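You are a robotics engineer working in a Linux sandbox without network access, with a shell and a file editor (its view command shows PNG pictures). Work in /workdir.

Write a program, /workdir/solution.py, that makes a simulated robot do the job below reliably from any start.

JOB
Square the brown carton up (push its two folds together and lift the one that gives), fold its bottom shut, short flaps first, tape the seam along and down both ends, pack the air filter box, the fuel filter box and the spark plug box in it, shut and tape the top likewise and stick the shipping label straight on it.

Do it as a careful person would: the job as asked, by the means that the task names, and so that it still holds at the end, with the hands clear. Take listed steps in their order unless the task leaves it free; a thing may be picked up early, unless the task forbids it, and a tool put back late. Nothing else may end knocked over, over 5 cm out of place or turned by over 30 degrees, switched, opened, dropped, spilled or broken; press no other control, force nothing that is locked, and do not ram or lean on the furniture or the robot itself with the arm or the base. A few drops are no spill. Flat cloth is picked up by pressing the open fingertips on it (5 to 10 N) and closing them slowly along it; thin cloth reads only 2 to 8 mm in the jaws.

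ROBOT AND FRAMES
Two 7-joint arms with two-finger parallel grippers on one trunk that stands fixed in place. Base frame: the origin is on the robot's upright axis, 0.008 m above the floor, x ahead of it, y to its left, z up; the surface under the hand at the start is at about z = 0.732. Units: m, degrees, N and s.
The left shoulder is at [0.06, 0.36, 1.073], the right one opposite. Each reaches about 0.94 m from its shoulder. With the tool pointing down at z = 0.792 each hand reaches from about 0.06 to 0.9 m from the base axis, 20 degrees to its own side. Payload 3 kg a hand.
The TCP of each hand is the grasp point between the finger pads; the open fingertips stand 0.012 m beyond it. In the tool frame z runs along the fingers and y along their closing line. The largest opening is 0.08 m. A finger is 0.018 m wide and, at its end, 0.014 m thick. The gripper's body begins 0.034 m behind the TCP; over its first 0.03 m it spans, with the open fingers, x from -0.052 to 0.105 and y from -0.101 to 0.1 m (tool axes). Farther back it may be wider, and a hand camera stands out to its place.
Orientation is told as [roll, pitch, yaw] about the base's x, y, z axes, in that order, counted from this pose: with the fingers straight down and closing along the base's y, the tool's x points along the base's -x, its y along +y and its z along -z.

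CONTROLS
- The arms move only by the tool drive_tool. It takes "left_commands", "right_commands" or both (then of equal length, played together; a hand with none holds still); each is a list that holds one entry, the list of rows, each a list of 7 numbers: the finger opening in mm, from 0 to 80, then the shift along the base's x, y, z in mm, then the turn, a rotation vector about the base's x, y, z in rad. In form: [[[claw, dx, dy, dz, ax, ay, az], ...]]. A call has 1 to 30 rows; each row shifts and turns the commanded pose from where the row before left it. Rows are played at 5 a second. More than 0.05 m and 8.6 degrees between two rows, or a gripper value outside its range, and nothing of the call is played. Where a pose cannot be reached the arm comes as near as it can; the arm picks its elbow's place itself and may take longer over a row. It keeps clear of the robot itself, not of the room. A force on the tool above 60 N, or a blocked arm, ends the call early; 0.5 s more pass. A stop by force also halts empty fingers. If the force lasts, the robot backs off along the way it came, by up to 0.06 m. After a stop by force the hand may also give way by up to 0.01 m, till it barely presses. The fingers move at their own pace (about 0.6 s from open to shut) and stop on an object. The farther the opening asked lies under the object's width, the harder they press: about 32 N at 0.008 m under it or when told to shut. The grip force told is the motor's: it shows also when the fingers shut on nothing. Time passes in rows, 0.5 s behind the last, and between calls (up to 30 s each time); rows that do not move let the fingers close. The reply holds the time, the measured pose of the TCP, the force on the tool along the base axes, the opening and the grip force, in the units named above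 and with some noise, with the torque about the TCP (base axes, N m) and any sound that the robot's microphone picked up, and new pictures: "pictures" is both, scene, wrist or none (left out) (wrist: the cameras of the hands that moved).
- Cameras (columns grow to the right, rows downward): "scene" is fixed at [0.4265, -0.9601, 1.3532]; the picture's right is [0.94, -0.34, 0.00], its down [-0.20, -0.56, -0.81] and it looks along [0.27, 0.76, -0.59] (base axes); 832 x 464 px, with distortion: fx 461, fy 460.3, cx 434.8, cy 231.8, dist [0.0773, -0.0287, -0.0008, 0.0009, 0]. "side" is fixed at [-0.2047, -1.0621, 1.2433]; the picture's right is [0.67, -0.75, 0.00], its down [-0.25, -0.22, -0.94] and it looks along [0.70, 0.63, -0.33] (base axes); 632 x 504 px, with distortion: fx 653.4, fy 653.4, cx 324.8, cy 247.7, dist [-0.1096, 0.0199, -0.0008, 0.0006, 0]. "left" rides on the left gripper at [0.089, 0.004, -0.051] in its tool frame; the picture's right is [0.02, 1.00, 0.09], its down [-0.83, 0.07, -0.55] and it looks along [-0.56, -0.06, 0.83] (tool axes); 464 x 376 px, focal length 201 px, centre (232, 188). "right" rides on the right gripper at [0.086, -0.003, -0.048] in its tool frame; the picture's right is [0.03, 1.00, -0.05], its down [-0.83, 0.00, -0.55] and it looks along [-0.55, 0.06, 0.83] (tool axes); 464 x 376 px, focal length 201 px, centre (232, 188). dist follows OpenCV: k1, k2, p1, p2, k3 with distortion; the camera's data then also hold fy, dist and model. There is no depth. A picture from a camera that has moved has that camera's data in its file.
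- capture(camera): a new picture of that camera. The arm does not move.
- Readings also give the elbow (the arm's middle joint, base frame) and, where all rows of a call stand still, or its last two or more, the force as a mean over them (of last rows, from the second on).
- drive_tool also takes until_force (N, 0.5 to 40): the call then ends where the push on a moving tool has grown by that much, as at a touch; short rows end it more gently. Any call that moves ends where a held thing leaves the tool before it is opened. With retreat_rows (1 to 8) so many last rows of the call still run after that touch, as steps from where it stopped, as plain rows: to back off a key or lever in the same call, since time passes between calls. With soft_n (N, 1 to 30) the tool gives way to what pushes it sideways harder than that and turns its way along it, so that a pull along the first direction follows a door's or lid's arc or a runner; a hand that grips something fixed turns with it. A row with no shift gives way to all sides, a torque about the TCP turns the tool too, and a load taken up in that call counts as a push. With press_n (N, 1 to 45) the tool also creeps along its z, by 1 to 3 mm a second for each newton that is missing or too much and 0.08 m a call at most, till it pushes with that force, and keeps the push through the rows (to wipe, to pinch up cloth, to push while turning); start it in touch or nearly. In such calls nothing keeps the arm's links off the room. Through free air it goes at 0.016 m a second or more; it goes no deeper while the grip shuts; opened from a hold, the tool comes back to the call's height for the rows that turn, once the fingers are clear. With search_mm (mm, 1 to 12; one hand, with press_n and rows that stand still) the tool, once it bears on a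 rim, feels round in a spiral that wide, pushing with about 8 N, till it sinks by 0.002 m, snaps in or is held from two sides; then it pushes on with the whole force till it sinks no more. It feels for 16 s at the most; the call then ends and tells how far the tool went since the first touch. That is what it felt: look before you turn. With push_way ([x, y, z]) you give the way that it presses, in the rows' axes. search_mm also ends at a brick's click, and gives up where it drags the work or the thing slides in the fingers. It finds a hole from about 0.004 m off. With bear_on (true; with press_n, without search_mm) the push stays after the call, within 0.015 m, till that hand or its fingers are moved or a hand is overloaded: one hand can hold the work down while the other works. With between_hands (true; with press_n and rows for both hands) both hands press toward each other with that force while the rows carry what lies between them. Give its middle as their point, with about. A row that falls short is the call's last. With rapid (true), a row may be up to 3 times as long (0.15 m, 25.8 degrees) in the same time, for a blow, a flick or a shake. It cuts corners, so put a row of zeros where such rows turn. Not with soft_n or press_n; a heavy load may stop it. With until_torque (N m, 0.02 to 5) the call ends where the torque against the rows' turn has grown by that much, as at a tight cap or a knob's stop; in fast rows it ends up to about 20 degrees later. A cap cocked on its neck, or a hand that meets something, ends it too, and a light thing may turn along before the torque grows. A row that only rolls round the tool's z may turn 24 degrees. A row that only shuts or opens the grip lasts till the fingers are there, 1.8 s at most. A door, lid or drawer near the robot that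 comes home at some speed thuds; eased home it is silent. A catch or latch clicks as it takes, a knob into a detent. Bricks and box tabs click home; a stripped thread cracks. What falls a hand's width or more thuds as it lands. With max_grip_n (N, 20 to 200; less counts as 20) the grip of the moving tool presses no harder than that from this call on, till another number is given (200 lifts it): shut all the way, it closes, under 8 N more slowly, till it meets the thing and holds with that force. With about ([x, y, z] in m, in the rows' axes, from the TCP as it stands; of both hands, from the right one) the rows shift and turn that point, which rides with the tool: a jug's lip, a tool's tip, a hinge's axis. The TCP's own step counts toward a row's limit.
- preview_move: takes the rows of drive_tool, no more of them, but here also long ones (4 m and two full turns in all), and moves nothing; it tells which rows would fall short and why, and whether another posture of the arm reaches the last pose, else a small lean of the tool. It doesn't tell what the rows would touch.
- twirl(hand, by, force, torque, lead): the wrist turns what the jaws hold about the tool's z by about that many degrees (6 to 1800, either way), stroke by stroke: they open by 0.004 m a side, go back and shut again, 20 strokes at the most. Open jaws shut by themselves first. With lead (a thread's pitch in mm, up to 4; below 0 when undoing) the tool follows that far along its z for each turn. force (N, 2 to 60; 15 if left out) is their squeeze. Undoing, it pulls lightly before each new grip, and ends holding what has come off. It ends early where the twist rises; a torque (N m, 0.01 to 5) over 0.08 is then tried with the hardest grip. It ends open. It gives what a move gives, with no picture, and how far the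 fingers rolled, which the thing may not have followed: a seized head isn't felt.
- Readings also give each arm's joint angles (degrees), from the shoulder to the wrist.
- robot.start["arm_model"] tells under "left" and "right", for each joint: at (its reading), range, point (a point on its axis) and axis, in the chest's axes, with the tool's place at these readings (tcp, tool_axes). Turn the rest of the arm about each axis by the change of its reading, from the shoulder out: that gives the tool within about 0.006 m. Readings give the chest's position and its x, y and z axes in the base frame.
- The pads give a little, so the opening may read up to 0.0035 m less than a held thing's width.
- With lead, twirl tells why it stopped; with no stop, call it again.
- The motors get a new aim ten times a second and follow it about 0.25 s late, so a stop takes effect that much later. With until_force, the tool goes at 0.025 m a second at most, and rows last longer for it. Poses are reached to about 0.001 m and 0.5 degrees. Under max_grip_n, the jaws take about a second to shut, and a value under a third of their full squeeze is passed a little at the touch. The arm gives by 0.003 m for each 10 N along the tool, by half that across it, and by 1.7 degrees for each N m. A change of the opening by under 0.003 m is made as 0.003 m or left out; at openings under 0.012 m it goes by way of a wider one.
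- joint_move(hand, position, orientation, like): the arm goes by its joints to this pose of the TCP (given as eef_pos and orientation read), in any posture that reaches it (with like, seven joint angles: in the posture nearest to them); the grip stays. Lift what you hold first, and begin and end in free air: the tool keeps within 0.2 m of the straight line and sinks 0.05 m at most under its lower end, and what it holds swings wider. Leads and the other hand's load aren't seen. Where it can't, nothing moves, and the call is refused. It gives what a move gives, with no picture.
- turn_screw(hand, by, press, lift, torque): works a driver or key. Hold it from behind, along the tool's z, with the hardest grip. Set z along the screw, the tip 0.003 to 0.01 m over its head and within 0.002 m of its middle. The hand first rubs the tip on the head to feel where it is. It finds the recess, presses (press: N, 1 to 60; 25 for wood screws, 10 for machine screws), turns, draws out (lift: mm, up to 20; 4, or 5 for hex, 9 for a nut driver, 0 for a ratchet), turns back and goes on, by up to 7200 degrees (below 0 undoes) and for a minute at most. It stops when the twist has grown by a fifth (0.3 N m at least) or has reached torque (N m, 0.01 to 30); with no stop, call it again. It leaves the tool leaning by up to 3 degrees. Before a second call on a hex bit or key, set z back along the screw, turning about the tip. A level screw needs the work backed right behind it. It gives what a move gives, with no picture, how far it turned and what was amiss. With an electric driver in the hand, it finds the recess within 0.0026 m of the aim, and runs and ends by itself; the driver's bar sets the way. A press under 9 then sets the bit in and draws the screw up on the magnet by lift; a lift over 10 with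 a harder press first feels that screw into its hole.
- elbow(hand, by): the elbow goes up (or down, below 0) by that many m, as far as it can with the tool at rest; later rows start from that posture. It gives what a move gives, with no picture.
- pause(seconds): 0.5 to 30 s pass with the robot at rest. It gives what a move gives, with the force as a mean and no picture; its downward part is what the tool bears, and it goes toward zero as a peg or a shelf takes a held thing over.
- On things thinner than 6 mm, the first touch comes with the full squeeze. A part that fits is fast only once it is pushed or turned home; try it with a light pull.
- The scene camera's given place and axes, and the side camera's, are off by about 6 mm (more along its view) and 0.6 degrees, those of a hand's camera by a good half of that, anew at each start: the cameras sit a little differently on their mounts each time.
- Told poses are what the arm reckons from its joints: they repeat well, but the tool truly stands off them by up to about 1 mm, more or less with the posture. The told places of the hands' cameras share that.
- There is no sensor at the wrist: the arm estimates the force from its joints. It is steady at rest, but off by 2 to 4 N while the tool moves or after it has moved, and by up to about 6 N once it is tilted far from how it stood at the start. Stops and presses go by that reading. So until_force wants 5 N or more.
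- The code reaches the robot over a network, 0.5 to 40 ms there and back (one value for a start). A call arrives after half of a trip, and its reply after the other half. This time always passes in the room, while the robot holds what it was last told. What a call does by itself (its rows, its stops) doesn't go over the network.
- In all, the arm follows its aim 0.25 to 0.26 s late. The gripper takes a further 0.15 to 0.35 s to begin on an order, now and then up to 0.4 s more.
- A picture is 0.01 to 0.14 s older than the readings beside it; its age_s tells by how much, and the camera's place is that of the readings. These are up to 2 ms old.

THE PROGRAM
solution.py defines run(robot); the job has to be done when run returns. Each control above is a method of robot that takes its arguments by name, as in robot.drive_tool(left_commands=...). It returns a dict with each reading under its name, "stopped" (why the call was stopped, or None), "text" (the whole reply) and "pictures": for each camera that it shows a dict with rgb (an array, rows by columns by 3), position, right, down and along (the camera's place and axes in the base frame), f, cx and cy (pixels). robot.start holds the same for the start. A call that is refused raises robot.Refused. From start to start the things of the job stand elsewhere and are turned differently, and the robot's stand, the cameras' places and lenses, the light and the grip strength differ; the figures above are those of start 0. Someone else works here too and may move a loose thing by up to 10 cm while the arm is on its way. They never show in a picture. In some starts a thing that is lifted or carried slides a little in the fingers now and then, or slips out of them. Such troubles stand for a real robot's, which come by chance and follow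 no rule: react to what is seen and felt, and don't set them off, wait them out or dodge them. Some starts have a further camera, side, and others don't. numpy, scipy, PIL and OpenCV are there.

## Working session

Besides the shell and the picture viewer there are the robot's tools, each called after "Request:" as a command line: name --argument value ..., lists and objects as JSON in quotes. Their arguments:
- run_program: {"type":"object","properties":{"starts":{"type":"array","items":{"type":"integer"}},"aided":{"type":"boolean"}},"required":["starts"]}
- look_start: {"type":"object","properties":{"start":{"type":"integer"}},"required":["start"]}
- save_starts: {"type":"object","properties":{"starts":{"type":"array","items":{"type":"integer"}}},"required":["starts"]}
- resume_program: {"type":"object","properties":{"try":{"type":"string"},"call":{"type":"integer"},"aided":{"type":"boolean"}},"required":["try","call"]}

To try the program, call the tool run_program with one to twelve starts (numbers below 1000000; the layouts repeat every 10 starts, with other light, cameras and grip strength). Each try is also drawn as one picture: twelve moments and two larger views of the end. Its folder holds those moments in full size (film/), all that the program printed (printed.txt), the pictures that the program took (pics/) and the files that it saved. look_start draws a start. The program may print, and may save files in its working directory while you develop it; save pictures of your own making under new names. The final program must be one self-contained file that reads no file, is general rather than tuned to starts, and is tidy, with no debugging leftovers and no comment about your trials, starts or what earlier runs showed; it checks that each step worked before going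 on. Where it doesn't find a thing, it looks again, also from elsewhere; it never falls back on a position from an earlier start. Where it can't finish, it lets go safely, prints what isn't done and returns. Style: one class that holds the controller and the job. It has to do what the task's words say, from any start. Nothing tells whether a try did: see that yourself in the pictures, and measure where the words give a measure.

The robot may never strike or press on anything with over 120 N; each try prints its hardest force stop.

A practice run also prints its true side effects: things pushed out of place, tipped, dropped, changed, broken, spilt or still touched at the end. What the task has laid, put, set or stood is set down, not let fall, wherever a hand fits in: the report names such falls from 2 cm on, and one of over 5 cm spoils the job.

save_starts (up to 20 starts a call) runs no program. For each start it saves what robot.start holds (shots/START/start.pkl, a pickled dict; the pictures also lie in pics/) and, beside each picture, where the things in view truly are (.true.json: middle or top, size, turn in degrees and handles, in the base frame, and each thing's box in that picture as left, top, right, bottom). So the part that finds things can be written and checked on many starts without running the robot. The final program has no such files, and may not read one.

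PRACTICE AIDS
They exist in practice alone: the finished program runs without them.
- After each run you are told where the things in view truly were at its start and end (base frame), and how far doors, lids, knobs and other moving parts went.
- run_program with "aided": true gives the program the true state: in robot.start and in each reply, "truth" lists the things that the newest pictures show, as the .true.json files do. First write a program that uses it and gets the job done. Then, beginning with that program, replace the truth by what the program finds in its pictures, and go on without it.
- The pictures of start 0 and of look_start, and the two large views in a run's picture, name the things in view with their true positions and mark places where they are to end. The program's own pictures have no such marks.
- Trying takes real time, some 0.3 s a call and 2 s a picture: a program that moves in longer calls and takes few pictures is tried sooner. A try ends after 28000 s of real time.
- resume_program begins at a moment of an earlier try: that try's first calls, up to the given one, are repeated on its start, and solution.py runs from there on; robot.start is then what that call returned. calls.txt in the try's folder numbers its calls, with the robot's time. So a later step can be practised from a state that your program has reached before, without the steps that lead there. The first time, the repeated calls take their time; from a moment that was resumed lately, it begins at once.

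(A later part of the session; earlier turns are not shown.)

```bash
cd /workdir && cat src/d_control.py src/e_seeing.py; cat dev/off.py dev/v1.py
```

```text
class CartonPacker:
    """The controller and the job. A step that fails raises RuntimeError, a lost load InterruptedError."""

    def __init__(self, robot):
        self.robot = robot
        self.reading = robot.start
        self.heard = ''
        self.aimed = {hand: (*self.pose(hand), 80) for hand in HANDS}
        self.mount = {}
        self.camera_error = {hand: np.zeros(6) for hand in HANDS}
        self.balance = {}
        self.load = {hand: () for hand in HANDS}
        self.table = 0.74
        self.table_edges = []
        self.frames, self.boxes = {}, {}
        self.scale = 1.0

    # ------------------------------------------------------------ readings

    def call(self, control, **arguments):
        try:
            reply = getattr(self.robot, control)(**arguments)
        except self.robot.Refused as refusal:
            raise RuntimeError(f'{control} was refused: {refusal}') from None
        if 'left_eef_pos' in reply:
            self.reading = reply
        self.heard += ' '.join(line for line in reply['text'].splitlines() if 'heard' in line)
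        return reply

    def pose(self, hand):
        turned = Rotation.from_euler('xyz', self.reading[hand + '_orientation'], degrees=True)
        return np.array(self.reading[hand + '_eef_pos']), turned.as_matrix() @ TOOL_DOWN

    def joints(self, hand):
        return np.radians(self.reading[hand + '_joint angles'])

    def force(self, hand):
        return np.array(self.reading[hand + '_ft_force'])

    def torque(self, hand):
        return np.array(self.reading[hand + '_ft_torque'])

    def gap(self, hand):
        return self.reading[hand + '_finger_gap']

    # ------------------------------------------------------------ motion

    def move(self, paths, step=0.04, swing=8.0, hold=0, **options):
        """Takes the hands through their waypoints together. Returns whether a guard stopped them."""
        rows = {hand: [] for hand in paths}
        aimed = dict(self.aimed)
        for i in range(max(map(len, paths.values()))):
            goals = {hand: path[min(i, len(path) - 1)] for hand, path in paths.items()}
            legs = {hand: (goal[0] - aimed[hand][0], rotvec(goal[1] @ aimed[hand][1].T)) for hand, goal in goals.items()}
            count = int(np.ceil(max(max(np.linalg.norm(shift) / step, np.degrees(np.linalg.norm(spin)) / swing, 1)
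                                    for shift, spin in legs.values()) - 1e-6))
            for hand, (shift, spin) in legs.items():
                aimed[hand] = (*goals[hand], aimed[hand][2])[:3]
                rows[hand] += [np.r_[aimed[hand][2], shift * 1000 / count, spin / count].tolist()] * count
        for hand in paths:
            rows[hand] += [[float(aimed[hand][2])] + [0.0] * 6] * hold
        self.aimed = aimed
        for first in range(0, len(rows[hand]), 30):
            reply = self.call('drive_tool', **{h + '_commands': [rows[h][first:first + 30]] for h in paths}, **options)
            why = reply['stopped']
            for hand in HANDS:
                if why or hand + ' hand out of reach' in reply['text']:
                    self.aimed = {**self.aimed, hand: (*self.pose(hand), aimed[hand][2])}
            if why and 'left the tool' in why:
                raise InterruptedError('it slipped out of the fingers')
            if why and 'until_force' in options and 'limit' not in why:
                return True
            if why:
                raise RuntimeError(why.split(' (the readings')[0])
        for hand in paths:
            if (np.linalg.norm(self.aimed[hand][0] - aimed[hand][0]) > 0.012
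                    or np.linalg.norm(rotvec(self.aimed[hand][1] @ aimed[hand][1].T)) > 0.1):
                raise RuntimeError(f'the {hand} hand fell short of its aim')
        return False

    def nudge(self, hand, by, **options):
        return self.move({hand: [shifted(self.aimed[hand], by)]}, **options)

    def grip(self, hand, opening, force=200):
        self.move({hand: [opened(self.aimed[hand], opening)]}, hold=2, max_grip_n=force)

    def obstacles(self, *left_out):
        return [box for name, boxes in self.boxes.items() if name not in left_out for box in boxes]

    def raised(self, hand, pose, level):
        """The pose lifted to a level, and drawn toward the shoulder as far as reach asks."""
        lifted = shifted(pose, max(level - pose[0][2], 0) * Z)
        choices = [shifted(lifted, unit((SHOULDER[hand] - pose[0]) * LEVEL) * d) for d in np.arange(0, 0.13, 0.01)]
        return choices[np.argmax(np.isfinite(easiest(hand, choices)[1]))]

    def travel(self, hand, path):
        """Goes through free air to the start of a path, in a posture that suits the rest of it."""
        path = [(*point, self.aimed[hand][2])[:3] for point in path]
        path = [path[i] for i in np.unique(np.linspace(0, len(path) - 1, 5).astype(int))]
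        now, obstacles = self.joints(hand), self.obstacles()
        routes = []
        for level in self.table + np.r_[0, np.arange(0.15, 0.46, 0.05)]:
            up, over = self.raised(hand, self.aimed[hand], level), self.raised(hand, path[0], level)
            begin = now if level <= self.aimed[hand][0][2] else first_posture(hand, [up], now)
            joints = np.linspace(begin, first_posture(hand, [over] + path, now), 25)
            spheres = arm_spheres(hand, joints, load=self.load[hand])
            routes.append((min(clearance(spheres, obstacles), spheres[:, 6:, 2].min() - self.table - 0.02), up, over, joints))
            if routes[-1][0] > 0.025:
                break
        _, up, over, joints = max(routes, key=lambda route: route[0])
        if up[0][2] > self.aimed[hand][0][2] + 0.001:
            self.move({hand: [up]})
        try:
            angles = Rotation.from_matrix(over[1] @ TOOL_DOWN).as_euler('xyz', degrees=True)
            reply = self.call('joint_move', hand=hand, position=over[0].tolist(), orientation=angles.tolist(),
                              like=np.degrees(joints[-1]).tolist())
            self.aimed[hand] = (*(self.pose(hand) if reply['stopped'] else over[:2]), self.aimed[hand][2])
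        except RuntimeError:
            self.move({hand: list(zip(*arm_frames(hand, joints[3::3])[1]))})
        self.move({hand: [path[0]]})

    # ------------------------------------------------------------ seeing

    def picture(self, hand):
        picture = self.call('capture', camera=hand)['pictures'][hand]
        told = np.array(picture['position']), aim(picture['along'], np.array(picture['right']))
        self.mount.setdefault(hand, within(inverse(self.pose(hand)), told))
        view = dict(picture, hand=hand, told=told, tool=self.pose(hand), gap=self.gap(hand), other=self.joints(OTHER[hand]))
        return self.developed(view)

    def developed(self, view):
        """The view with what is known of its camera's place and colours applied."""
        hand = view['hand']
        gain, offset = self.balance.get(hand, (1, 0))
        view = dict(view, camera=corrected(view['told'], self.camera_error[hand]), smooth=view['rgb'].astype(np.float32),
                    tones=(tones(view['rgb']) * gain + offset).astype(np.float32))
        return dict(view, free=unhidden(view, arm_spheres(OTHER[hand], view['other'][None])[0]))

    def view_pose(self, hand, eye, target, body):
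        """The tool's pose that puts its camera at eye, with the hand's body on the given side of it."""
        along = unit(target - eye)
        return opened(within((eye, aim(along, np.cross(body, along))), inverse(self.mount[hand])), 80)

    def balance_colours(self, views):
        """Scales each camera's tones so that the table and the card read the same in both."""
        places = GRID[(np.abs(GRID[..., 0] - 0.77) < 0.17) & (np.abs(GRID[..., 1] + 0.27) < 0.55)][::5] + self.table * Z
        for hand in HANDS:
            values = np.vstack([sample(tones(view['rgb']), pixels)[sample(view['free'], pixels) > 0.99]
                                for view in views if view['hand'] == hand for pixels in [project(view, places)]])
            table = np.median(values[values[:, 0] < np.percentile(values[:, 0], 45)], axis=0)
            warm = values[values[:, 0] > table[0] + 0.5]
            card = np.median(warm[warm[:, 0] >= np.percentile(warm[:, 0], 25)], axis=0) if len(warm) > 50 else table + 0.95 * X
            gain = np.array([0.95 / (card[0] - table[0])] * 2 + [1])
            middle = np.r_[(table + card)[:2] / 2, table[2]]
            self.balance[hand] = gain, [0.14, 0.06, 0] - gain * middle
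        return [self.developed(view) for view in views]

    def find_table_edges(self, views):
        """The front, left and right edges, each as (inward normal, offset)."""
        chart = footprints(views, 'table', [self.table])
        chart[footprints(views, 'card', [self.table]) > 0] = 0

        def edge(yaw, cells):
            normal = turn(Z, yaw) @ X
            depth = np.round(GRID[cells] @ normal / CELL).astype(int)
            behind = np.cumsum(np.bincount(depth - depth.min(), chart[cells])[::-1])[::-1]
            return behind.max(), yaw, normal, (depth.min() + behind.argmax()) * CELL

        middle = (GRID[..., 0] < 0.85) & (np.abs(GRID[..., 1] + 0.25) < 0.45)
        _, yaw, normal, offset = max((edge(yaw, middle) for yaw in np.arange(-30, 30.1, 0.5)), key=lambda e: e[0])
        strip = np.abs(GRID @ normal - offset - 0.17) < 0.15
        self.table_edges = [(normal, offset), edge(yaw - 90, strip & (GRID[..., 1] > -0.2))[2:],
                            edge(yaw + 90, strip & (GRID[..., 1] < -0.2))[2:]]

    def inset(self, points):
        """How far inside the table's edges the points lie."""
        return np.min([points @ normal - offset for normal, offset in self.table_edges], axis=0)

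    def search(self, name, views):
        """The rough x, y and yaw of a thing anywhere on the table, and how clearly it shows."""
        on_table = (self.inset(GRID) > -0.02) & (GRID @ self.table_edges[0][0] - self.table_edges[0][1] < 0.65)

        def chart(colour, *heights):
            return footprints(views, colour, self.table + np.array(heights))

        if name == 'label':
            white, dark = chart('white', FEEDER[2]), chart('dark', FEEDER[2])

            def score(yaw):
                both = stencil([LABEL_SHEET, FEEDER_BODY], yaw)
                sheet = np.pad(stencil([LABEL_SHEET], yaw), (len(both) - len(stencil([LABEL_SHEET], yaw))) // 2)
                return on_table * (mean_under(white, sheet) + mean_under(dark, both - sheet)) / 2
            return best_place(score, np.arange(-180, 180, 6))
        if name == 'board':
            pale = chart('pale', 0) - np.maximum(chart('card', 0), 0)
            before, behind = ([block((0.024, 0.42, 0), x)] for x in (-0.012, 0.012))
            return best_place(lambda yaw: on_table * (mean_under(pale, stencil(behind, yaw))
                                                      - mean_under(pale, stencil(before, yaw))) / 2, np.arange(-40, 41, 2))
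        if name == 'gun':
            shows, boxes, yaws = chart('red', 0.048), GUN_RED_PARTS, np.arange(-180, 180, 5)
        elif name == 'carton':
            shows, boxes, yaws = chart('card', 0.008), [block((LENGTH + WIDTH, 2 * ON_FLAPS, 0), WIDTH / 2)], np.arange(-180, 0, 3)
        else:
            size = GOODS[name] * self.scale
            shows, boxes, yaws = chart(name, 0.003, size[2]), [block(size)], np.arange(-90, 90, 7.5)
        return best_place(lambda yaw: on_table * stands_out(shows, boxes, yaw), yaws)

    def model(self, name, scale):
        """The colour of a thing, the parts of it that have that colour, and the room that it takes."""
        if name == 'label':
            return 'white', [LABEL_SHEET], [LABEL_SHEET, FEEDER_BODY]
        if name == 'board':
            return 'pale', [BOARD_FACE], [BOARD_FACE]
        if name == 'gun':
            return 'red', *([shifted(box, GUN_HEIGHT * Z) for box in boxes] for boxes in (GUN_RED_PARTS, GUN_BODY))
        if name == 'carton':
            return 'card', lying_carton(2), [block((LENGTH + WIDTH, 2 * ON_FLAPS, 0.012), WIDTH / 2)]
        return name, [block(GOODS[name] * scale)], [block(GOODS[name] * scale)]
import glob,pickle,json,sys,time,types
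exec(''.join(open(f).read() for f in sorted(glob.glob('/workdir/src/*.py'))))
np.set_printoptions(precision=3,suppress=True,linewidth=170)
def save(n,im): cv2.imwrite(f'/workdir/pics/{n}.png',np.ascontiguousarray(im[...,::-1]))
def packer(s=0): return CartonPacker(types.SimpleNamespace(start=pickle.load(open(f'/workdir/shots/{s}/start.pkl','rb'))))
def draw(view,boxes,colour,im=None,k=2):
    im=cv2.resize(view['rgb'],None,fx=k,fy=k,interpolation=cv2.INTER_CUBIC) if im is None else im
    for b in boxes:
        for a,c in EDGES:
            P=b[0]+np.array([a,c])*b[2]@b[1].T
            if ((P-view['camera'][0])@view['camera'][1][:,2]).min()>0.01:
                p=((project(view,P)+0.5)*k-0.5).round().astype(int); cv2.line(im,p[0].tolist(),p[1].tolist(),(255,0,255),1)
    if colour:
        for p in outline_matches(view,boxes,colour,3)[2]: cv2.circle(im,((p+0.5)*k-0.5).round().astype(int).tolist(),1,(0,255,0),-1)
    return im
def sheet(ims,cols):
    ims=list(ims)+[0*ims[0]]*(-len(ims)%cols); return np.vstack([np.hstack(ims[i:i+cols]) for i in range(0,len(ims),cols)])
T=pickle.load(open('/workdir/dev/truth.pkl','rb'))
def old_views(s):
    j=packer(s); V=[]
    for h in HANDS:
        p0=j.robot.start['pictures'][h]; j.mount[h]=within(inverse(j.pose(h)),(p0['position'],aim(p0['along'],p0['right'])))
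        p=pickle.load(open(f'/workdir/runs/003_start{s}/{h[0]}.pkl','rb')); told=(p['position'],aim(p['along'],p['right']))
        V.append(j.developed(dict(p,hand=h,told=told,tool=within(told,inverse(j.mount[h])),gap=0.08,other=np.radians([-60,-20,0,90,0,90,0]))))
    j.table=T[s]['brown carton']['foot_top_z'][0]
    return j,V
def true_pose(th,n):
    t=th.get({'carton':'brown carton','gun':'red tape gun','label':'shipping label','board':'leaflet'}.get(n,n))
    return t and [*(t['handles'][0] if n=='gun' else t['centre'])[:2],t['yaw']+90*(n in('label','board'))]
exec(open('/workdir/dev/off.py').read())
ims=[]; W={}
for s in range(10):
    j,V=old_views(s); t0=time.time(); V=j.balance_colours(V); j.find_table_edges(V)
    print(s,'edges',[(round(heading(n)),round(o,3)) for n,o in j.table_edges],[(g[0].round(2),o.round(2)[:2]) for g,o in j.balance.values()]); im=[None,None]; row=[]
    for n in ('carton','gun','label','board',*GOODS):
        g,sc=j.search(n,V); col,parts,room=j.model(n,1)
        sh=lambda v:[within(level_frame(*v[:3],j.table),b) for b in j.model(n,v[3])[1]]
        v,share,u=fit_outline(V,sh,col,g+[1],[0.02,0.02,10,0.06]); tp=true_pose(T[s],n)
        j.frames[n]=level_frame(*v[:3],j.table); j.boxes[n]=[within(j.frames[n],b) for b in room]
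        row.append(f"{n[:4]} {sc:.2f} {share:.2f} "+(f"{(v[0]-tp[0])*1000:.0f},{(v[1]-tp[1])*1000:.0f},{wrap(v[2]-tp[2],0,180):.0f}" if tp else '?'))
        im=[draw(w,sh(v),None,i,1) for w,i in zip(V,im)]
    print('   ',' | '.join(row),round(time.time()-t0,1)); ims+=im
    W[s]={k:getattr(j,k) for k in('table','table_edges','frames','boxes','mount')}
pickle.dump(W,open('/workdir/dev/worlds.pkl','wb'))
save('o',cv2.resize(sheet(ims,5),None,fx=0.7,fy=0.7,interpolation=cv2.INTER_AREA))
```

```bash
cd /workdir && cat dev/lib.py; cat mk.sh lg.sh mont.py; cat dev/e8.py dev/e9.py
```

```text
import numpy as np, cv2, pickle, time, os, json
from scipy.spatial.transform import Rotation as Rot
np.set_printoptions(precision=4, suppress=True, linewidth=160)
R0 = np.diag([-1., 1., -1.])
X, Y, Z = np.eye(3)
def unit(v):
    v = np.asarray(v, float); return v / np.linalg.norm(v)
def rot(axis, deg):
    return Rot.from_rotvec(unit(axis) * np.radians(deg)).as_matrix()
def rpy2R(o):
    return Rot.from_euler('xyz', o, degrees=True).as_matrix() @ R0
def R2rpy(R):
    return Rot.from_matrix(R @ R0.T).as_euler('xyz', degrees=True)
def frame(z, x):
    z = unit(z); x = np.asarray(x, float); x = unit(x - z * (x @ z))
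    return np.column_stack([x, np.cross(z, x), z])
def rv(R):
    return Rot.from_matrix(R).as_rotvec()
HANDS = ('left', 'right')
class Bot:
    def __init__(s, robot):
        s.r = robot; s.last = robot.start; s.n = 0
        s.cmd = {h: s.pose(h) for h in HANDS}
        s.grip = {h: (s.last[h + '_finger_gap'] * 1000 if s.last[h + '_grasp_force'] < 5 else 0) for h in HANDS}
        s.grip = {h: float(np.clip(g, 0, 80)) for h, g in s.grip.items()}
        s.S = {}; s.truth = {}; s.take(s.last)
    def take(s, o):
        s.last = o
        ex = [l for l in o['text'].split('\n') if not l.startswith(('t:', 'left_', 'right_', 'chest', 'stops so far', 'stopped in', 'right joints allow', 'left joints allow'))]
        if ex: print('   TEXT', ex)
        t = o.get('truth')
        if t:
            if isinstance(t, dict): t = t.get('things', t)
            for a in t: s.truth[a['name']] = a
        return o
    def pose(s, h):
        return np.array(s.last[h + '_eef_pos']), rpy2R(s.last[h + '_orientation'])
    def F(s, h): return np.array(s.last[h + '_ft_force'])
    def show(s, tag=''):
        o = s.last
        print(f"[{s.n}] {tag} t={o['t']} stop={o['stopped']}")
        for h in HANDS:
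            print('    ', h, o[h + '_eef_pos'], o[h + '_orientation'], 'F', o[h + '_ft_force'], 'T', o[h + '_ft_torque'], 'gap', o[h + '_finger_gap'], o[h + '_grasp_force'], 'q', o[h + '_joint angles'])
    def go(s, left=None, right=None, step=0.04, ang=8.0, hold=0, **kw):
        """left/right: list of (p, R, grip) waypoints (None keeps)"""
        W = {}
        for h, w in (('left', left), ('right', right)):
            if w is None: continue
            if isinstance(w, tuple): w = [w]
            W[h] = list(w)
        n = max(len(w) for w in W.values())
        rows = {h: [] for h in W}
        cur = {h: (s.cmd[h][0], s.cmd[h][1], s.grip[h]) for h in W}
        for i in range(n):
            seg = {}; k = 1
            for h in W:
                w = W[h][min(i, len(W[h]) - 1)]
                w = tuple(w) + (None,) * (3 - len(w))
                p = cur[h][0] if w[0] is None else np.asarray(w[0], float)
                R = cur[h][1] if w[1] is None else w[1]
                g = cur[h][2] if w[2] is None else w[2]
                d = p - cur[h][0]; a = rv(R @ cur[h][1].T)
                k = max(k, int(np.ceil(np.linalg.norm(d) / step - 1e-6)), int(np.ceil(np.degrees(np.linalg.norm(a)) / ang - 1e-6)))
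                seg[h] = (d, a, g); cur[h] = (p, R, g)
            for h in W:
                d, a, g = seg[h]
                rows[h] += [[float(g)] + list(map(float, d * 1000 / k)) + list(map(float, a / k))] * k
        for h in W: rows[h] += [[float(cur[h][2])] + [0.] * 6] * hold
        N = len(next(iter(rows.values())))
        pics = kw.pop('pictures', None)
        for i in range(0, N, 30):
            args = {h + '_commands': [rows[h][i:i + 30]] for h in W}
            if pics and i + 30 >= N: args['pictures'] = pics
            o = s.take(s.r.drive_tool(**args, **kw)); s.n += 1
            if o['stopped']:
                print('   STOP', o['stopped'][:90])
                for h in W: s.grip[h] = cur[h][2]
                for h in HANDS: s.cmd[h] = s.pose(h)
                return o
        for h in W:
            s.cmd[h] = cur[h][:2]; s.grip[h] = cur[h][2]
            p, R = s.pose(h); e = np.linalg.norm(p - cur[h][0]); ea = np.degrees(np.linalg.norm(rv(R @ cur[h][1].T)))
            if h + ' hand out of reach' in o['text'] or e > 0.003 + 0.0009 * np.linalg.norm(s.F(h)) or ea > 1.5 + 0.08*np.linalg.norm(s.F(h)) + 2.5 * np.linalg.norm(o[h + '_ft_torque']):
                print('   OFF', h, round(e, 4), round(ea, 1), o[h + '_joint angles']); s.cmd[h] = (p, R)
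                if e > 0.02 or ea > 8: raise RuntimeError('out of reach')
        return o
    def jm(s, h, p, R, like=None):
        kw = {} if like is None else {'like': list(map(float, like))}
        o = s.take(s.r.joint_move(hand=h, position=list(map(float, p)), orientation=list(map(float, R2rpy(R))), **kw)); s.n += 1
        s.cmd[h] = s.pose(h)
        return o
    def wait(s, t):
        s.take(s.r.pause(seconds=t)); s.n += 1
    def snap(s, cam, name=None):
        o = s.r.capture(camera=cam); s.n += 1
        t = o.get('truth')
        if t:
            for a in t: s.truth[a['name']] = a
        p = o['pictures'][cam]
        if name: pickle.dump(p, open(name + '.pkl', 'wb'))
        return p
_LOG = open('log.txt', 'w') if os.path.exists('.link') else None
import builtins
def print(*a, **k):
    if _LOG: builtins.print(*a, file=_LOG, flush=True, **k)
    else: builtins.print(*a, **k)
def look_pose(b, h, eye, target, up):
    p0 = b.r.start['pictures'][h]
    P, R = np.array(b.r.start[h + '_eef_pos']), rpy2R(b.r.start[h + '_orientation'])
    Rc = R.T @ np.column_stack([p0['right'], p0['down'], p0['along']]); pc = R.T @ (p0['position'] - P)
    al = unit(np.array(target) - eye); dn = unit(np.array(up) - al * (al @ np.array(up)))
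    C = np.column_stack([np.cross(dn, al), dn, al])
    Rt = C @ Rc.T
    u, _, vt = np.linalg.svd(Rt); Rt = u @ vt
    return np.array(eye) - Rt @ pc, Rt
def carton_state(b, tag='', cam='scene', name=None):
    for k in [k for k in b.truth if k.startswith('brown')]: b.truth['old ' + k] = b.truth.pop(k)
    for c in cam.split(','): b.snap(c, name and name + c)
    t = b.truth; c = t.get('brown carton')
    print('  CARTON', tag, c and (c['centre'], c['yaw'], c['tilt']), {''.join(w[0] for w in k.split()[2:]): v['now'] for k, v in sorted(t.items()) if k.startswith('brown') and 'now' in v})
    for k in [k for k in b.truth if k.startswith('old ')]: b.truth.setdefault(k[4:], b.truth.pop(k))
def brief(b, tag=''):
    o = b.last
    print(f"[{b.n}] {tag}", *[f"{h[0].upper()} {o[h + '_eef_pos']} F{o[h + '_ft_force']}" for h in HANDS])

def mark(b, name, **kw):
    b.S.update(kw)
    pickle.dump(dict(cmd=b.cmd, grip=b.grip, truth=b.truth, n=b.n, S=b.S), open(f'state_{b.n}.pkl', 'wb'))
    print('MARK', name, b.n)
def restore(b, run, n):
    b.__dict__.update(pickle.load(open(f'/workdir/runs/{run}/state_{n}.pkl', 'rb')))
def rodr(a, t):
    K = np.array([[0, -a[2], a[1]], [a[2], 0, -a[0]], [-a[1], a[0], 0]])
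    return np.eye(3) + np.sin(t) * K + (1 - np.cos(t)) * K @ K
class Arm:
    def __init__(s, start, h):
        m = start['arm_model'][h]; c = np.array(start['chest position'])
        s.at = np.radians(m['at']); s.lo, s.hi = np.radians(m['range']).T
        s.pt = np.array(m['point']) + c; s.ax = np.array([unit(a) for a in m['axis']])
        s.tcp = np.array(m['tcp']) + c; s.Rt = np.array(m['tool_axes']).T
    def fk(s, q):
        R = np.eye(3); t = np.zeros(3); P = []; A = []
        for i in range(7):
            P.append(R @ s.pt[i] + t); A.append(R @ s.ax[i])
            Ri = rodr(s.ax[i], q[i] - s.at[i]); t = t + R @ (s.pt[i] - Ri @ s.pt[i]); R = R @ Ri
        return R @ s.tcp + t, R @ s.Rt, np.array(P), np.array(A)
    def ik(s, p, R, q, n=60, pull=0.3):
        q = np.array(q, float); mid = (s.lo + s.hi) / 2; half = (s.hi - s.lo) / 2
        for i in range(n):
            pp, RR, P, A = s.fk(q)
            e = np.r_[p - pp, 0.25 * rv(R @ RR.T)]
            J = np.vstack([np.cross(A, pp - P).T, 0.25 * A.T])
            Ji = J.T @ np.linalg.inv(J @ J.T + 1e-4 * np.eye(6))
            g = -((q - mid) / half) ** 5 * (pull if i < n - 8 else 0)
            d = Ji @ e + g - Ji @ (J @ g)
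            q = np.clip(q + d * min(1, 0.3 / (np.abs(d).max() + 1e-9)), s.lo, s.hi)
        pp, RR, P, A = s.fk(q)
        return q, np.linalg.norm(np.r_[p - pp, 0.25 * rv(R @ RR.T)]), np.degrees(np.minimum(q - s.lo, s.hi - q).min())
def carton_frame(b, tag='', cam='scene', name=None):
    """truth fit: centre, axes (to right wall, to top, to back wall), shear"""
    for k in [k for k in b.truth if k.startswith('brown')]: b.truth.pop(k)
    for c in cam.split(','): b.snap(c, name and name + c)
    t = {k[13:]: v for k, v in b.truth.items() if k.startswith('brown')}
    th = [t[k]['now'] if k != 'back wall' else 180 - t[k]['now'] for k in ('left wall', 'right wall', 'back wall') if k in t]
    th = th[0] if th else 90.
    s, h = 0.075 * np.cos(np.radians(th)), 0.075 * np.sin(np.radians(th)); e = 0.0017
    mid = dict(front=np.array([-s, 0, -h - e]), back=np.array([s, 0, h + e]), right=np.array([0.11 + e, 0, 0]), left=np.array([-0.11 - e, 0, 0]))
    A, B = [], []
    for k, v in t.items():
        w = k.split()
        if k == '': A.append(mid['front']); B.append(v['centre'])
        elif w[-1] == 'wall':
            A += [mid[w[0]], mid[w[0]] - 0.05 * Y]; B += [v['centre'], np.array(v['centre']) + 0.05 * np.array(v['axis'])]
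        elif w[-1] == 'flap':
            A.append(mid[w[0]] + Y * (1 if w[1] == 'top' else -1) * (0.0505 if w[0] in ('front', 'back') else 0.047)); B.append(v['pivot'])
    A, B = np.array(A), np.array(B)
    R = Rot.align_vectors(B - B.mean(0), A - A.mean(0))[0].as_matrix(); C = B.mean(0) - R @ A.mean(0)
    print('  CARTON', tag, C.round(4), 'u', R[:, 0].round(3), 'top', R[:, 1].round(3), 'th', round(th, 1), {''.join(w[0] for w in k.split()[:2]): v['now'] for k, v in sorted(t.items()) if 'flap' in k and abs(v['now']) > 0.4})
    return C, R, th

def best_q(b, h, poses, seeds=12):
    A = Arm(b.r.start, h) if 'arm_model' in b.r.start else b.S['arm'][h]
    rng = np.random.default_rng(0); best = None
    for k in range(seeds):
        q = np.radians([0, 30, 0, 100, 0, 50, -45]) + (k > 0) * rng.normal(size=7) * [0.5, 0.3, 0.6, 0.3, 1.2, 0.5, 1.5]
        q = np.clip(q, A.lo, A.hi); cost = 0; Q = []
        for p, R in poses:
            q, e, m = A.ik(np.asarray(p, float), R, q, 50 if not Q else 25); Q.append(q)
            cost += 100 * e + max(0, 25 - m) / 25 + 0.3 * q[2] ** 2 + 0.05 * q[4] ** 2
        if best is None or cost < best[0]: best = (cost, Q)
    return [np.degrees(q) for q in best[1]], best[0] / len(poses)
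def jmq(b, h, p, R, *more):
    Q, c = best_q(b, h, [(p, R)] + [m[:2] for m in more])
    b.jm(h, p, R, like=Q[0]); b.cmd[h] = (np.asarray(p, float), R)
    print('  jm', h, Q[0].round(), round(c, 2), b.last[h + '_joint angles'], (b.pose(h)[0] - p).round(4))
#!/bin/sh
cd /workdir; cat dev/lib.py "$@" > solution.py; python3 -m py_compile solution.py
#!/bin/sh
cd /workdir; R=$(ls -d runs/* | tail -1); echo $R; cat $R/log.txt | sed "s/'[bflr]b': \(89\|90\).[0-9],\? \?//g" | cut -c1-240; tail -n 12 $R/printed.txt
#!/usr/bin/env python3
# usage: mont.py out cols scale files...   (pkl or png; file:x0,y0,x1,y1 crops)
import sys,pickle,numpy as np,cv2
from PIL import Image,ImageDraw
out,cols,sc=sys.argv[1],int(sys.argv[2]),float(sys.argv[3])
ims=[]
for f in sys.argv[4:]:
    crop=None
    if ':' in f: f,c=f.split(':'); crop=tuple(map(int,c.split(',')))
    im=Image.fromarray(pickle.load(open(f,'rb'))['rgb']) if f.endswith('pkl') else Image.open(f).convert('RGB')
    if crop: im=im.crop(crop)
    if sc<0: im=im.rotate(180)
    im=im.resize((int(im.size[0]*abs(sc)),int(im.size[1]*abs(sc))),Image.LANCZOS)
    ImageDraw.Draw(im).text((3,3),'/'.join(f.split('/')[-2:])[-34:],fill=(255,255,0))
    ims.append(im)
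W=max(i.size[0] for i in ims);H=max(i.size[1] for i in ims)
o=Image.new('RGB',(cols*W,-(-len(ims)//cols)*H))
for j,i in enumerate(ims): o.paste(i,((j%cols)*W,(j//cols)*H))
o.save('/workdir/pics/'+out+'.png'); print(o.size)
def square(b, shift=0.07, over=176):
    c = b.truth['brown carton']; zt = c['foot_top_z'][0]; yaw = c['yaw']
    O = np.array(c['centre']); O[2] = 0; u = rot(Z, yaw) @ X; w = np.cross(Z, u)
    def edge(side, be, uu, h):
        be = np.radians(be); R = frame(-np.cos(be) * Z - side * np.sin(be) * u, side * u)
        return O + u * uu + Z * (h + z0[side]) - R @ [-0.0087, 0, 0.0117], R, 50
    z0 = {-1: zt, 1: zt}
    b.go(left=edge(-1, 0, -0.125, 0.08), right=edge(1, 0, 0.275, 0.08))
    b.go(left=edge(-1, 0, -0.125, 0.008), right=edge(1, 0, 0.275, 0.008))
    for h, sd in (('left', -1), ('right', 1)):
        b.go(**{h: (b.cmd[h][0] - 0.02 * Z, None)}, until_force=6, step=0.003); b.go(**{h: (b.cmd[h][0] - 0.001 * Z, None)}, hold=1)
        z0[sd] = b.pose(h)[0][2] - 0.0117
    bl, hl, br, hr = 9, 0.0035, 15, 0.007
    b.go(left=edge(-1, bl, -0.116, hl + 0.001), right=edge(1, br, 0.266, hr), hold=1)
    b.go(left=edge(-1, bl, -0.107, hl), right=edge(1, br, 0.257, hr), step=0.004, hold=1)
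    b.go(left=edge(-1, bl, -0.102, hl), right=edge(1, br, 0.252, hr + 0.006), step=0.004, hold=1)
    def sh(th): return shift * (1 - np.cos(np.radians(min(th, 90))))
    def R_(th, sq, dn, be):
        t = np.radians(th); return edge(1, be, sh(th) + 0.11 + 0.15 * np.cos(t) - sq, 0.0032 + 0.15 * np.sin(t) - dn)
    T = (6, 9, 12, 16, 20)
    b.go(left=[edge(-1, bl, -0.104 + sh(t), hl) for t in T], right=[R_(t, 0.007, 0.002, 15) for t in T], step=0.01)
    T = (25, 30, 35, 40, 45, 50)
    b.go(left=[edge(-1, 15, -0.107 + sh(t), hl) for t in T], right=[R_(t, 0.004, 0.002 + (t - 20) / 30 * 0.004, 15 - (t - 20) / 2) for t in T], step=0.02)
    T = range(55, 91, 5)
    b.go(left=[edge(-1, 15, -0.107 + sh(t) - max(0, t - 66) * 0.0011, hl) for t in T], right=[R_(t, 0.002, 0.007, 0) for t in T], step=0.02, hold=2)
    brief(b, '90'); carton_state(b, '90')
    b.go(left=[edge(-1, 15, -0.145 + shift, 0.02), edge(-1, 0, -0.19 + shift, 0.2), edge(-1, 0, -0.35, 0.25)])
    brief(b, '90'); carton_state(b, '90')
    mark(b, 'sq90', O=O, u=u, z0=z0)
    for T in (range(95, 136, 5),):
        b.go(right=[R_(t, 0, 0.006 * np.sin(np.radians(t)) , 0) for t in T], step=0.02, hold=2)
        brief(b, T[-1]); carton_state(b, T[-1], name='a')
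    b.wait(30); b.wait(30)
    b.go(right=[R_(t, 0, 0.004, 0) for t in list(range(130, 94, -5)) + [92]], step=0.02, hold=1)
    b.go(right=(b.cmd['right'][0] + 0.06 * Z, None), step=0.01)
    brief(b, 'rel'); carton_state(b, 'rel', name='c')
    mark(b, 'squared')
def run8(robot):
    b = Bot(robot)
    square(b)
    b.wait(20); carton_state(b, 'rel')
def clamp(C, u, side, a, gap, de=10, op=50):
    inw = -side * u; de = np.radians(de); d = rot(u, a) @ -Z
    R = frame(inw * np.cos(de) + d * np.sin(de), -d)
    return C + side * u * (0.1135 + gap) - R @ [0.0087, 0, 0.0117], R, op
def turn90(b, C, u, a0, C1, zt, g=-0.008):
    both = lambda L, **k: b.go(left=[clamp(c, u, -1, a, g) for c, a, g in L], right=[clamp(c, u, 1, a, g) for c, a, g in L], **k)
    for h, sd in (('left', -1), ('right', 1)):
        jmq(b, h, *clamp(C + 0.2 * Z, u, sd, a0, 0.06)[:2], clamp(C, u, sd, a0, 0), clamp(C1, u, sd, a0 - 45, 0), clamp(C1, u, sd, a0 - 90, 0))
    both([(C + 0.03 * Z, a0, 0.04), (C, a0, 0.015)]); b.show('pre')
    both([(C, a0, g)], step=0.006, hold=2); brief(b, 'sq'); carton_frame(b, 'sq', name='g')
    top = C * [1, 1, 0] + Z * (zt + 0.17); top1 = C1 * [1, 1, 0] + Z * (zt + 0.17)
    both([(top, a0, g)] + [(top + (top1 - top) * k / 20, a0 - 4.5 * k, g) for k in range(1, 21)], step=0.012, hold=2)
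    b.show('turned'); carton_frame(b, 'turned', name='t')
    both([(C1 + 0.001 * Z, a0 - 90, g)], step=0.008, hold=2); brief(b, 'down')
    both([(C1, a0 - 90, 0.015)], step=0.006); both([(C1 + 0.1 * Z, a0 - 90, 0.06), (C1 + 0.2 * Z, a0 - 90, 0.08)])
    return carton_frame(b, 'stood', name='s')
def run(robot):
    b = Bot(robot); restore(b, '016_start16', 22); zt = 0.746
    C, R, th = carton_frame(b, 'lying')
    b.go(right=(b.cmd['right'][0] + 0.1 * Z + 0.1 * R[:, 0], None))
    turn90(b, C, R[:, 0], 20, np.array([0.64, -0.14, zt + 0.1255]), zt)
    mark(b, 'stood', zt=zt)
```

```bash
cd /workdir && cat dev/gun.py dev/e20.py dev/e22.py dev/turn.py dev/e23.py dev/feas.py; cat solution.py | tail -40
```

```text
ROLLER = np.array([0.235, -0.030, 0.0])
def pick_gun(b, gam=8):
    g = dict(handles=[[0.669, -0.677, 0.775]], yaw=24); Hd = np.array(g['handles'][0]); G = rot(Z, g['yaw']); a = G[:, 0]
    t = np.radians(gam); R = frame(-np.cos(t) * Z + np.sin(t) * a, -a); P = Hd + 0.03 * a
    jmq(b, 'right', P + 0.2 * Z, R); b.go(right=(P + 0.06 * Z, R, 60)); b.go(right=(P, R, 60), step=0.01)
    b.go(right=(P, R, 0), hold=2); b.go(right=(P + 0.1 * Z, R, 0), step=0.02)
    b.S.update(gp=G.T @ (P - Hd), gR=G.T @ R, home=(Hd, G))
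def gun_pose(b, roller, t, psi):
    c, s = np.cos(np.radians(psi)), np.sin(np.radians(psi)); a = -(c * t + s * Z); n = -s * t + c * Z
    G = np.column_stack([a, n, np.cross(a, n)])
    return roller + G @ (b.S['gp'] - ROLLER), G @ b.S['gR'], 0
def pics(b, n, cams='scene,right,left'):
    brief(b, n); carton_frame(b, n, cam=cams, name=n)
def roller(b):
    p, R = b.pose('right'); G = R @ b.S['gR'].T; r = p - G @ (b.S['gp'] - ROLLER) - b.S['H']; t = b.S['t']
    return np.array([r @ t, r @ np.cross(Z, t), r[2]]), np.degrees(np.arctan2(-G[2, 0], -G[:, 0] @ t))
def rep(b, n):
    r, psi = roller(b); o = b.last
    print(f'[{b.n}]', n, 'roller', (r * 1000).round(1), 'psi', round(psi, 1), 'F', o['right_ft_force'], 'T', o['right_ft_torque'], 'gap', o['right_finger_gap'], o['right_grasp_force'], 'L', o['left_ft_force'], o['left_eef_pos'][2])
def look(b, h, eye, target, up=-Z):
    Rc = np.column_stack([[0, 1, 0], [-0.83, 0, -0.555], [-0.555, 0, 0.83]]); pc = np.array([0.088, 0, -0.05])
    al = unit(np.array(target) - eye); dn = unit(np.array(up) - al * (al @ np.array(up)))
    Rt = np.column_stack([np.cross(dn, al), dn, al]) @ Rc.T
    u, _, vt = np.linalg.svd(Rt); Rt = u @ vt
    return np.array(eye) - Rt @ pc, Rt
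def run(robot):
    b = Bot(robot); restore(b, '032_start16', 80); zt = 0.746
    C, R, th = carton_frame(b); u = R[:, 0]; H = C + 0.0522 * Z; t = -u; w = np.cross(Z, u)
    GP = lambda s, dz, psi: gun_pose(b, H + t * s + dz * Z, t, psi)
    jmq(b, 'left', H + 0.08 * t + 0.1 * Z, frame(-Z, t)); b.go(left=(H + 0.08 * t - 0.001 * Z, None, 80), step=0.008, hold=1)
    pick_gun(b)
    b.go(right=[([0.75, -0.45, 0.92], rot(Z, -90) @ b.S['gR']), GP(-0.16, 0.04, 96)])
    b.go(right=GP(-0.15, -0.05, 96), hold=2); pics(b, 'a', 'scene'); assert b.last['right_finger_gap'] > 0.01
    mark(b, 'ready', H=H, t=t)
    b.go(right=GP(-0.119, -0.05, 96), step=0.004, hold=2); rep(b, 'wall')
    b.go(right=GP(-0.119, -0.004, 96), step=0.005, hold=2); rep(b, 'up')
    b.go(right=[GP(-0.122, 0.005, 96), GP(-0.119, 0.012, 96), GP(-0.110, 0.013, 96), GP(-0.105, 0.009, 96), GP(-0.02, 0.009, 96)], step=0.005, hold=2); rep(b, 'top')
    b.go(left=[(H + 0.08 * t + 0.05 * Z, None, 80), (H + 0.08 * t + 0.06 * Z + 0.2 * w, None, 80)], step=0.015)
    b.go(right=[GP(-0.02 + 0.07 * k, 0.009 - 0.003 * k, 96 - 54 * k) for k in np.linspace(0, 1, 25)], hold=2); rep(b, 'top')
    Rh = frame(-Z * np.cos(0.45) - w * np.sin(0.45), -w); Ph = H - 0.04 * t + 0.05 * w
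    jmq(b, 'left', Ph + 0.12 * w + 0.07 * Z, Rh); b.go(left=(Ph + 0.04 * Z, Rh, 80)); b.go(left=(Ph + 0.005 * Z, Rh, 80), step=0.005, hold=2)
    pics(b, 'b', 'scene,left'); mark(b, 'held')
    b.go(right=GP(0.112, 0.006, 42), step=0.005, hold=2); rep(b, 'end')
    b.go(right=[GP(0.122, 0.008, 42), GP(0.131, 0.004, 42), GP(0.131, -0.006, 42)], step=0.003, hold=2); rep(b, 'corner')
    for dz in (-0.012, -0.03, -0.045):
        b.go(right=GP(0.122, dz, 42), step=0.004, hold=2); rep(b, f'dz {dz}')
    pics(b, 'c', 'scene'); mark(b, 'down')
    for psi in (48, 54, 60, 66):
        b.go(right=GP(0.124, -0.045, psi), step=0.004, ang=2, hold=2); rep(b, f'psi {psi}')
        if np.linalg.norm(b.last['right_ft_torque']) > 1.6: break
    pics(b, 'd', 'scene'); mark(b, 'tilted')
def run(robot):
    b = Bot(robot); restore(b, '037_start16', 112); H, t = b.S['H'], b.S['t']; w = np.cross(t, Z)
    GP = lambda s, dz, psi: gun_pose(b, H + t * s + dz * Z, t, psi)
    b.go(right=GP(0.16, -0.045, 60), step=0.005, hold=2); rep(b, 'off')
    b.go(left=[(b.cmd['left'][0] + 0.05 * Z, None), (b.cmd['left'][0] + 0.07 * Z + 0.2 * Y - 0.1 * X, None)], step=0.02)
    b.go(right=[GP(0.16, 0.04, 60), GP(0.0, 0.05, 90)]); b.go(right=(b.cmd['right'][0] - 0.15 * w, None))
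    Hd, G = b.S['home']; P = Hd + G @ b.S['gp']; R = G @ b.S['gR']
    b.go(right=[([0.75, -0.45, 0.95], rot(Z, -90) @ b.S['gR']), (P + 0.1 * Z, R)]); b.go(right=(P + 0.001 * Z, R), step=0.01); rep(b, 'home')
    b.go(right=(P, R, 60), hold=2); b.go(right=(P + 0.2 * Z, R, 80)); b.snap('right', 'g')
    jmq(b, 'left', H + 0.15 * t + 0.03 * Z, frame(-Z - 0.3 * t, t)); b.snap('left', 'near')
    b.go(left=(H + 0.1 * t + 0.25 * w + 0.1 * Z, None))
    jmq(b, 'right', H - 0.10 * t + 0.03 * Z, frame(-Z, -t)); b.snap('right', 'far')
    b.go(right=(H - 0.2 * w + 0.1 * Z, None))
    carton_frame(b, name='s'); mark(b, 'taped')
def clamp(G, ax, side, a, gap, half, de=10, op=50):
    inw = -side * ax; de = np.radians(de); d = rot(ax, a) @ -Z
    R = frame(inw * np.cos(de) + d * np.sin(de), -d)
    return G + side * ax * (half + gap) - R @ [0.0087, 0, 0.0117], R, op
def turn90(b, G, ax, a0, G1, zt, half, top, sgn=-1, g=-0.008, first=True):
    both = lambda L, **k: b.go(left=[clamp(c, ax, -1, a, g, half) for c, a, g in L], right=[clamp(c, ax, 1, a, g, half) for c, a, g in L], **k)
    if first:
        for h, sd in (('left', -1), ('right', 1)):
            jmq(b, h, *clamp(G + 0.15 * Z, ax, sd, a0, 0.07, half)[:2], clamp(G, ax, sd, a0, 0, half), clamp(G1, ax, sd, a0 + sgn * 45, 0, half), clamp(G1, ax, sd, a0 + sgn * 90, 0, half))
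    both([(G + 0.01 * Z, a0, 0.03), (G, a0, 0.015)]); b.show('pre')
    both([(G, a0, g)], step=0.006, hold=2); brief(b, 'sq')
    t0 = G * [1, 1, 0] + Z * (zt + top); t1 = G1 * [1, 1, 0] + Z * (zt + top)
    both([(t0, a0, g)] + [(t0 + (t1 - t0) * k / 20, a0 + sgn * 4.5 * k, g) for k in range(1, 21)], step=0.012, hold=2)
    both([(G1 + 0.001 * Z, a0 + sgn * 90, g)], step=0.008, hold=2); b.show('down')
    both([(G1, a0 + sgn * 90, 0.015)], step=0.006); both([(G1 + 0.02 * Z, a0 + sgn * 90, 0.03)])
    return carton_frame(b, 'stood', name='s')
def off_flap(phi, r=0.05, lean=20):
    t = np.radians(phi); return r * np.sin(t) - 0.0017 * np.cos(t), r * np.cos(t) + 0.0017 * np.sin(t)
def run(robot):
    b = Bot(robot); restore(b, '038_start16', 128); zt = 0.746
    C, R, th = carton_frame(b); u = R[:, 0]; w = np.cross(Z, u); P = C * [1, 1, 0] + zt * Z
    C, R, th = turn90(b, C, -w, 45, P + 0.1135 * Z, zt, 0.0785, 0.185)
    C, R, th = turn90(b, C + 0.035 * R[:, 1], -w, 65, P + 0.0872 * Z, zt, 0.0785, 0.16, first=False)
    b.go(left=(b.cmd['left'][0] + 0.15 * Z + 0.05 * w, None), right=(b.cmd['right'][0] + 0.15 * Z - 0.05 * w, None))
    mark(b, 'upright')
    u = -R[:, 0]; w = np.cross(Z, u); H = C + 0.0505 * Z
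    both = lambda L, **k: b.go(left=[flap_pose(H + 0.0767 * w, w, *a) for a in L], right=[flap_pose(H - 0.0767 * w, -w, *a) for a in L], **k)
    for h, sd in (('left', 1), ('right', -1)): jmq(b, h, *flap_pose(H + 0.0767 * w * sd, w * sd, 0.03, 0.13)[:2])
    both([(-0.012, 0.09), (-0.012, 0.05)], hold=2); brief(b)
    for phi in (20, 40, 60, 80, 100):
        both([off_flap(phi - 10), off_flap(phi)], step=0.006, hold=2); brief(b, phi); carton_frame(b, name='a')
        if np.linalg.norm(b.F('left')) > 15: break
    b.wait(20)
    both([off_flap(p) for p in range(phi, 30, -10)] + [(0.03, 0.13)], step=0.01); carton_frame(b, name='b')
    mark(b, 'spread')
exec(open('/workdir/src/a_base.py').read()+open('/workdir/src/b_paths.py').read())
import sys
def work():
    W={}
    W['pinch']=pinching_paths(0,0)
    for n,m in (('b',ON_FLAPS),('t',LID)):
        W['long'+n]=long_flap_paths(m,[(-0.012,0.09,20),pulling_out(85),(0.09,0.015,35),pushing_in(100)])
        W['short'+n]=short_flap_paths(m,[(0,0.085,0.008),(0,0.05,0.008),(90,0.03,0),(160,0.03,0)])
        W['tape'+n]={'right':[within(gun_at(m,*a),gun_grip()) for a in ((0.145,0.03,96),(0.14,-0.05,96),(0.02,0.009,96),(-0.05,0.006,42),(-0.131,0,42),(-0.122,-0.045,42),(-0.15,-0.045,58))],'left':[on_lid(m,-0.08,0,0),on_lid(m,0.04,0.05,0,26)]}
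    W['turn']=clamping_paths(-Y,ON_SIDE,[(ON_FLAPS*Z,45,0.02),(0.185*Z,0,0),(ON_END*Z,-45,0.02),(ON_END*Z-0.035*X,55,0.02),(0.087*Z,-35,0.02)])
    W['pack']={'left':[within((z*Z,turn(X,0)@turn(Y,t)@turn(Z,90)),box_grip(GOODS['spark plug box'],-1,27)) for z in(0,0.2) for t in (-20,10)]}
    W['label']={'left':[shifted(label_grip(x,2*LID+z,45,1),0.025*Y) for x,z in((-0.02,0.12),(-0.09,0.04))]}
    return W
W=work()
for yaw in (-25,-15,-5):
    print('yaw',yaw,'   y=',*[f'{y:9.2f}' for y in np.arange(0.1,-0.26,-0.05)])
    for x in np.arange(0.74,0.55,-0.03):
        row=[]
        for y in np.arange(0.1,-0.26,-0.05):
            F=(np.array([x,y,0.74]),turn(Z,yaw))
            c={n[:2]+n[-1]+h[0].upper():easiest(h,p)[1].max() for n,P in W.items() for h,p in placed(F,P).items()}
            k=max(c,key=c.get); row.append(f'{k}:{c[k]:4.2f}')
        print(f'  x={x:.2f}     ',*[f'{r:9}' for r in row])
        for level in self.table + np.r_[0, np.arange(0.15, 0.46, 0.05)]:
            up, over = self.raised(hand, self.aimed[hand], level), self.raised(hand, path[0], level)
            begin = now if level <= self.aimed[hand][0][2] else first_posture(hand, [up], now)
            joints = np.linspace(begin, first_posture(hand, [over] + path, now), 25)
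            spheres = arm_spheres(hand, joints, load=self.load[hand])
            routes.append((min(clearance(spheres, obstacles), spheres[:, 6:, 2].min() - self.table - 0.02), up, over, joints))
            if routes[-1][0] > 0.025:
                break
        _, up, over, joints = max(routes, key=lambda route: route[0])
        if up[0][2] > self.aimed[hand][0][2] + 0.001:
            self.move({hand: [up]})
        try:
            angles = Rotation.from_matrix(over[1] @ TOOL_DOWN).as_euler('xyz', degrees=True)
            reply = self.call('joint_move', hand=hand, position=over[0].tolist(), orientation=angles.tolist(),
                              like=np.degrees(joints[-1]).tolist())
            self.aimed[hand] = (*(self.pose(hand) if reply['stopped'] else over[:2]), self.aimed[hand][2])
        except RuntimeError:
            self.move({hand: list(zip(*arm_frames(hand, joints[3::3])[1]))})
        self.move({hand: [path[0]]})

    def view_pose(self, hand, eye, target, body):
        """The tool's pose that puts its camera at eye, with the hand's body on the given side of it."""
        if hand not in self.mount:
            self.picture(hand)
        along = unit(target - eye)
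        return (*within((eye, aim(along, np.cross(body, along))), inverse(self.mount[hand])), 80)

    def picture(self, hand):
        picture = self.call('capture', camera=hand)['pictures'][hand]
        told = np.array(picture['position']), aim(picture['along'], np.array(picture['right']))
        self.mount.setdefault(hand, within(inverse(self.pose(hand)), told))
        return dict(picture, hand=hand, told=told, tool=self.pose(hand), gap=self.gap(hand), other=self.joints(OTHER[hand]), own=self.joints(hand))
import pickle
def run(robot):
    j = CartonPacker(robot); V = []
    for hand, y in (('right', -0.66), ('left', 0.3), ('left', 0.0), ('right', -0.33)):
        eye = np.array([0.72, y, 1.16])
        j.travel(hand, [j.view_pose(hand, eye, eye - Z, SHOULDER[hand] - eye)]); V.append(j.picture(hand))
    pickle.dump(V, open('survey.pkl', 'wb'))
    print(robot.capture(camera='left').keys(), np.degrees(j.joints('left')).round())
```

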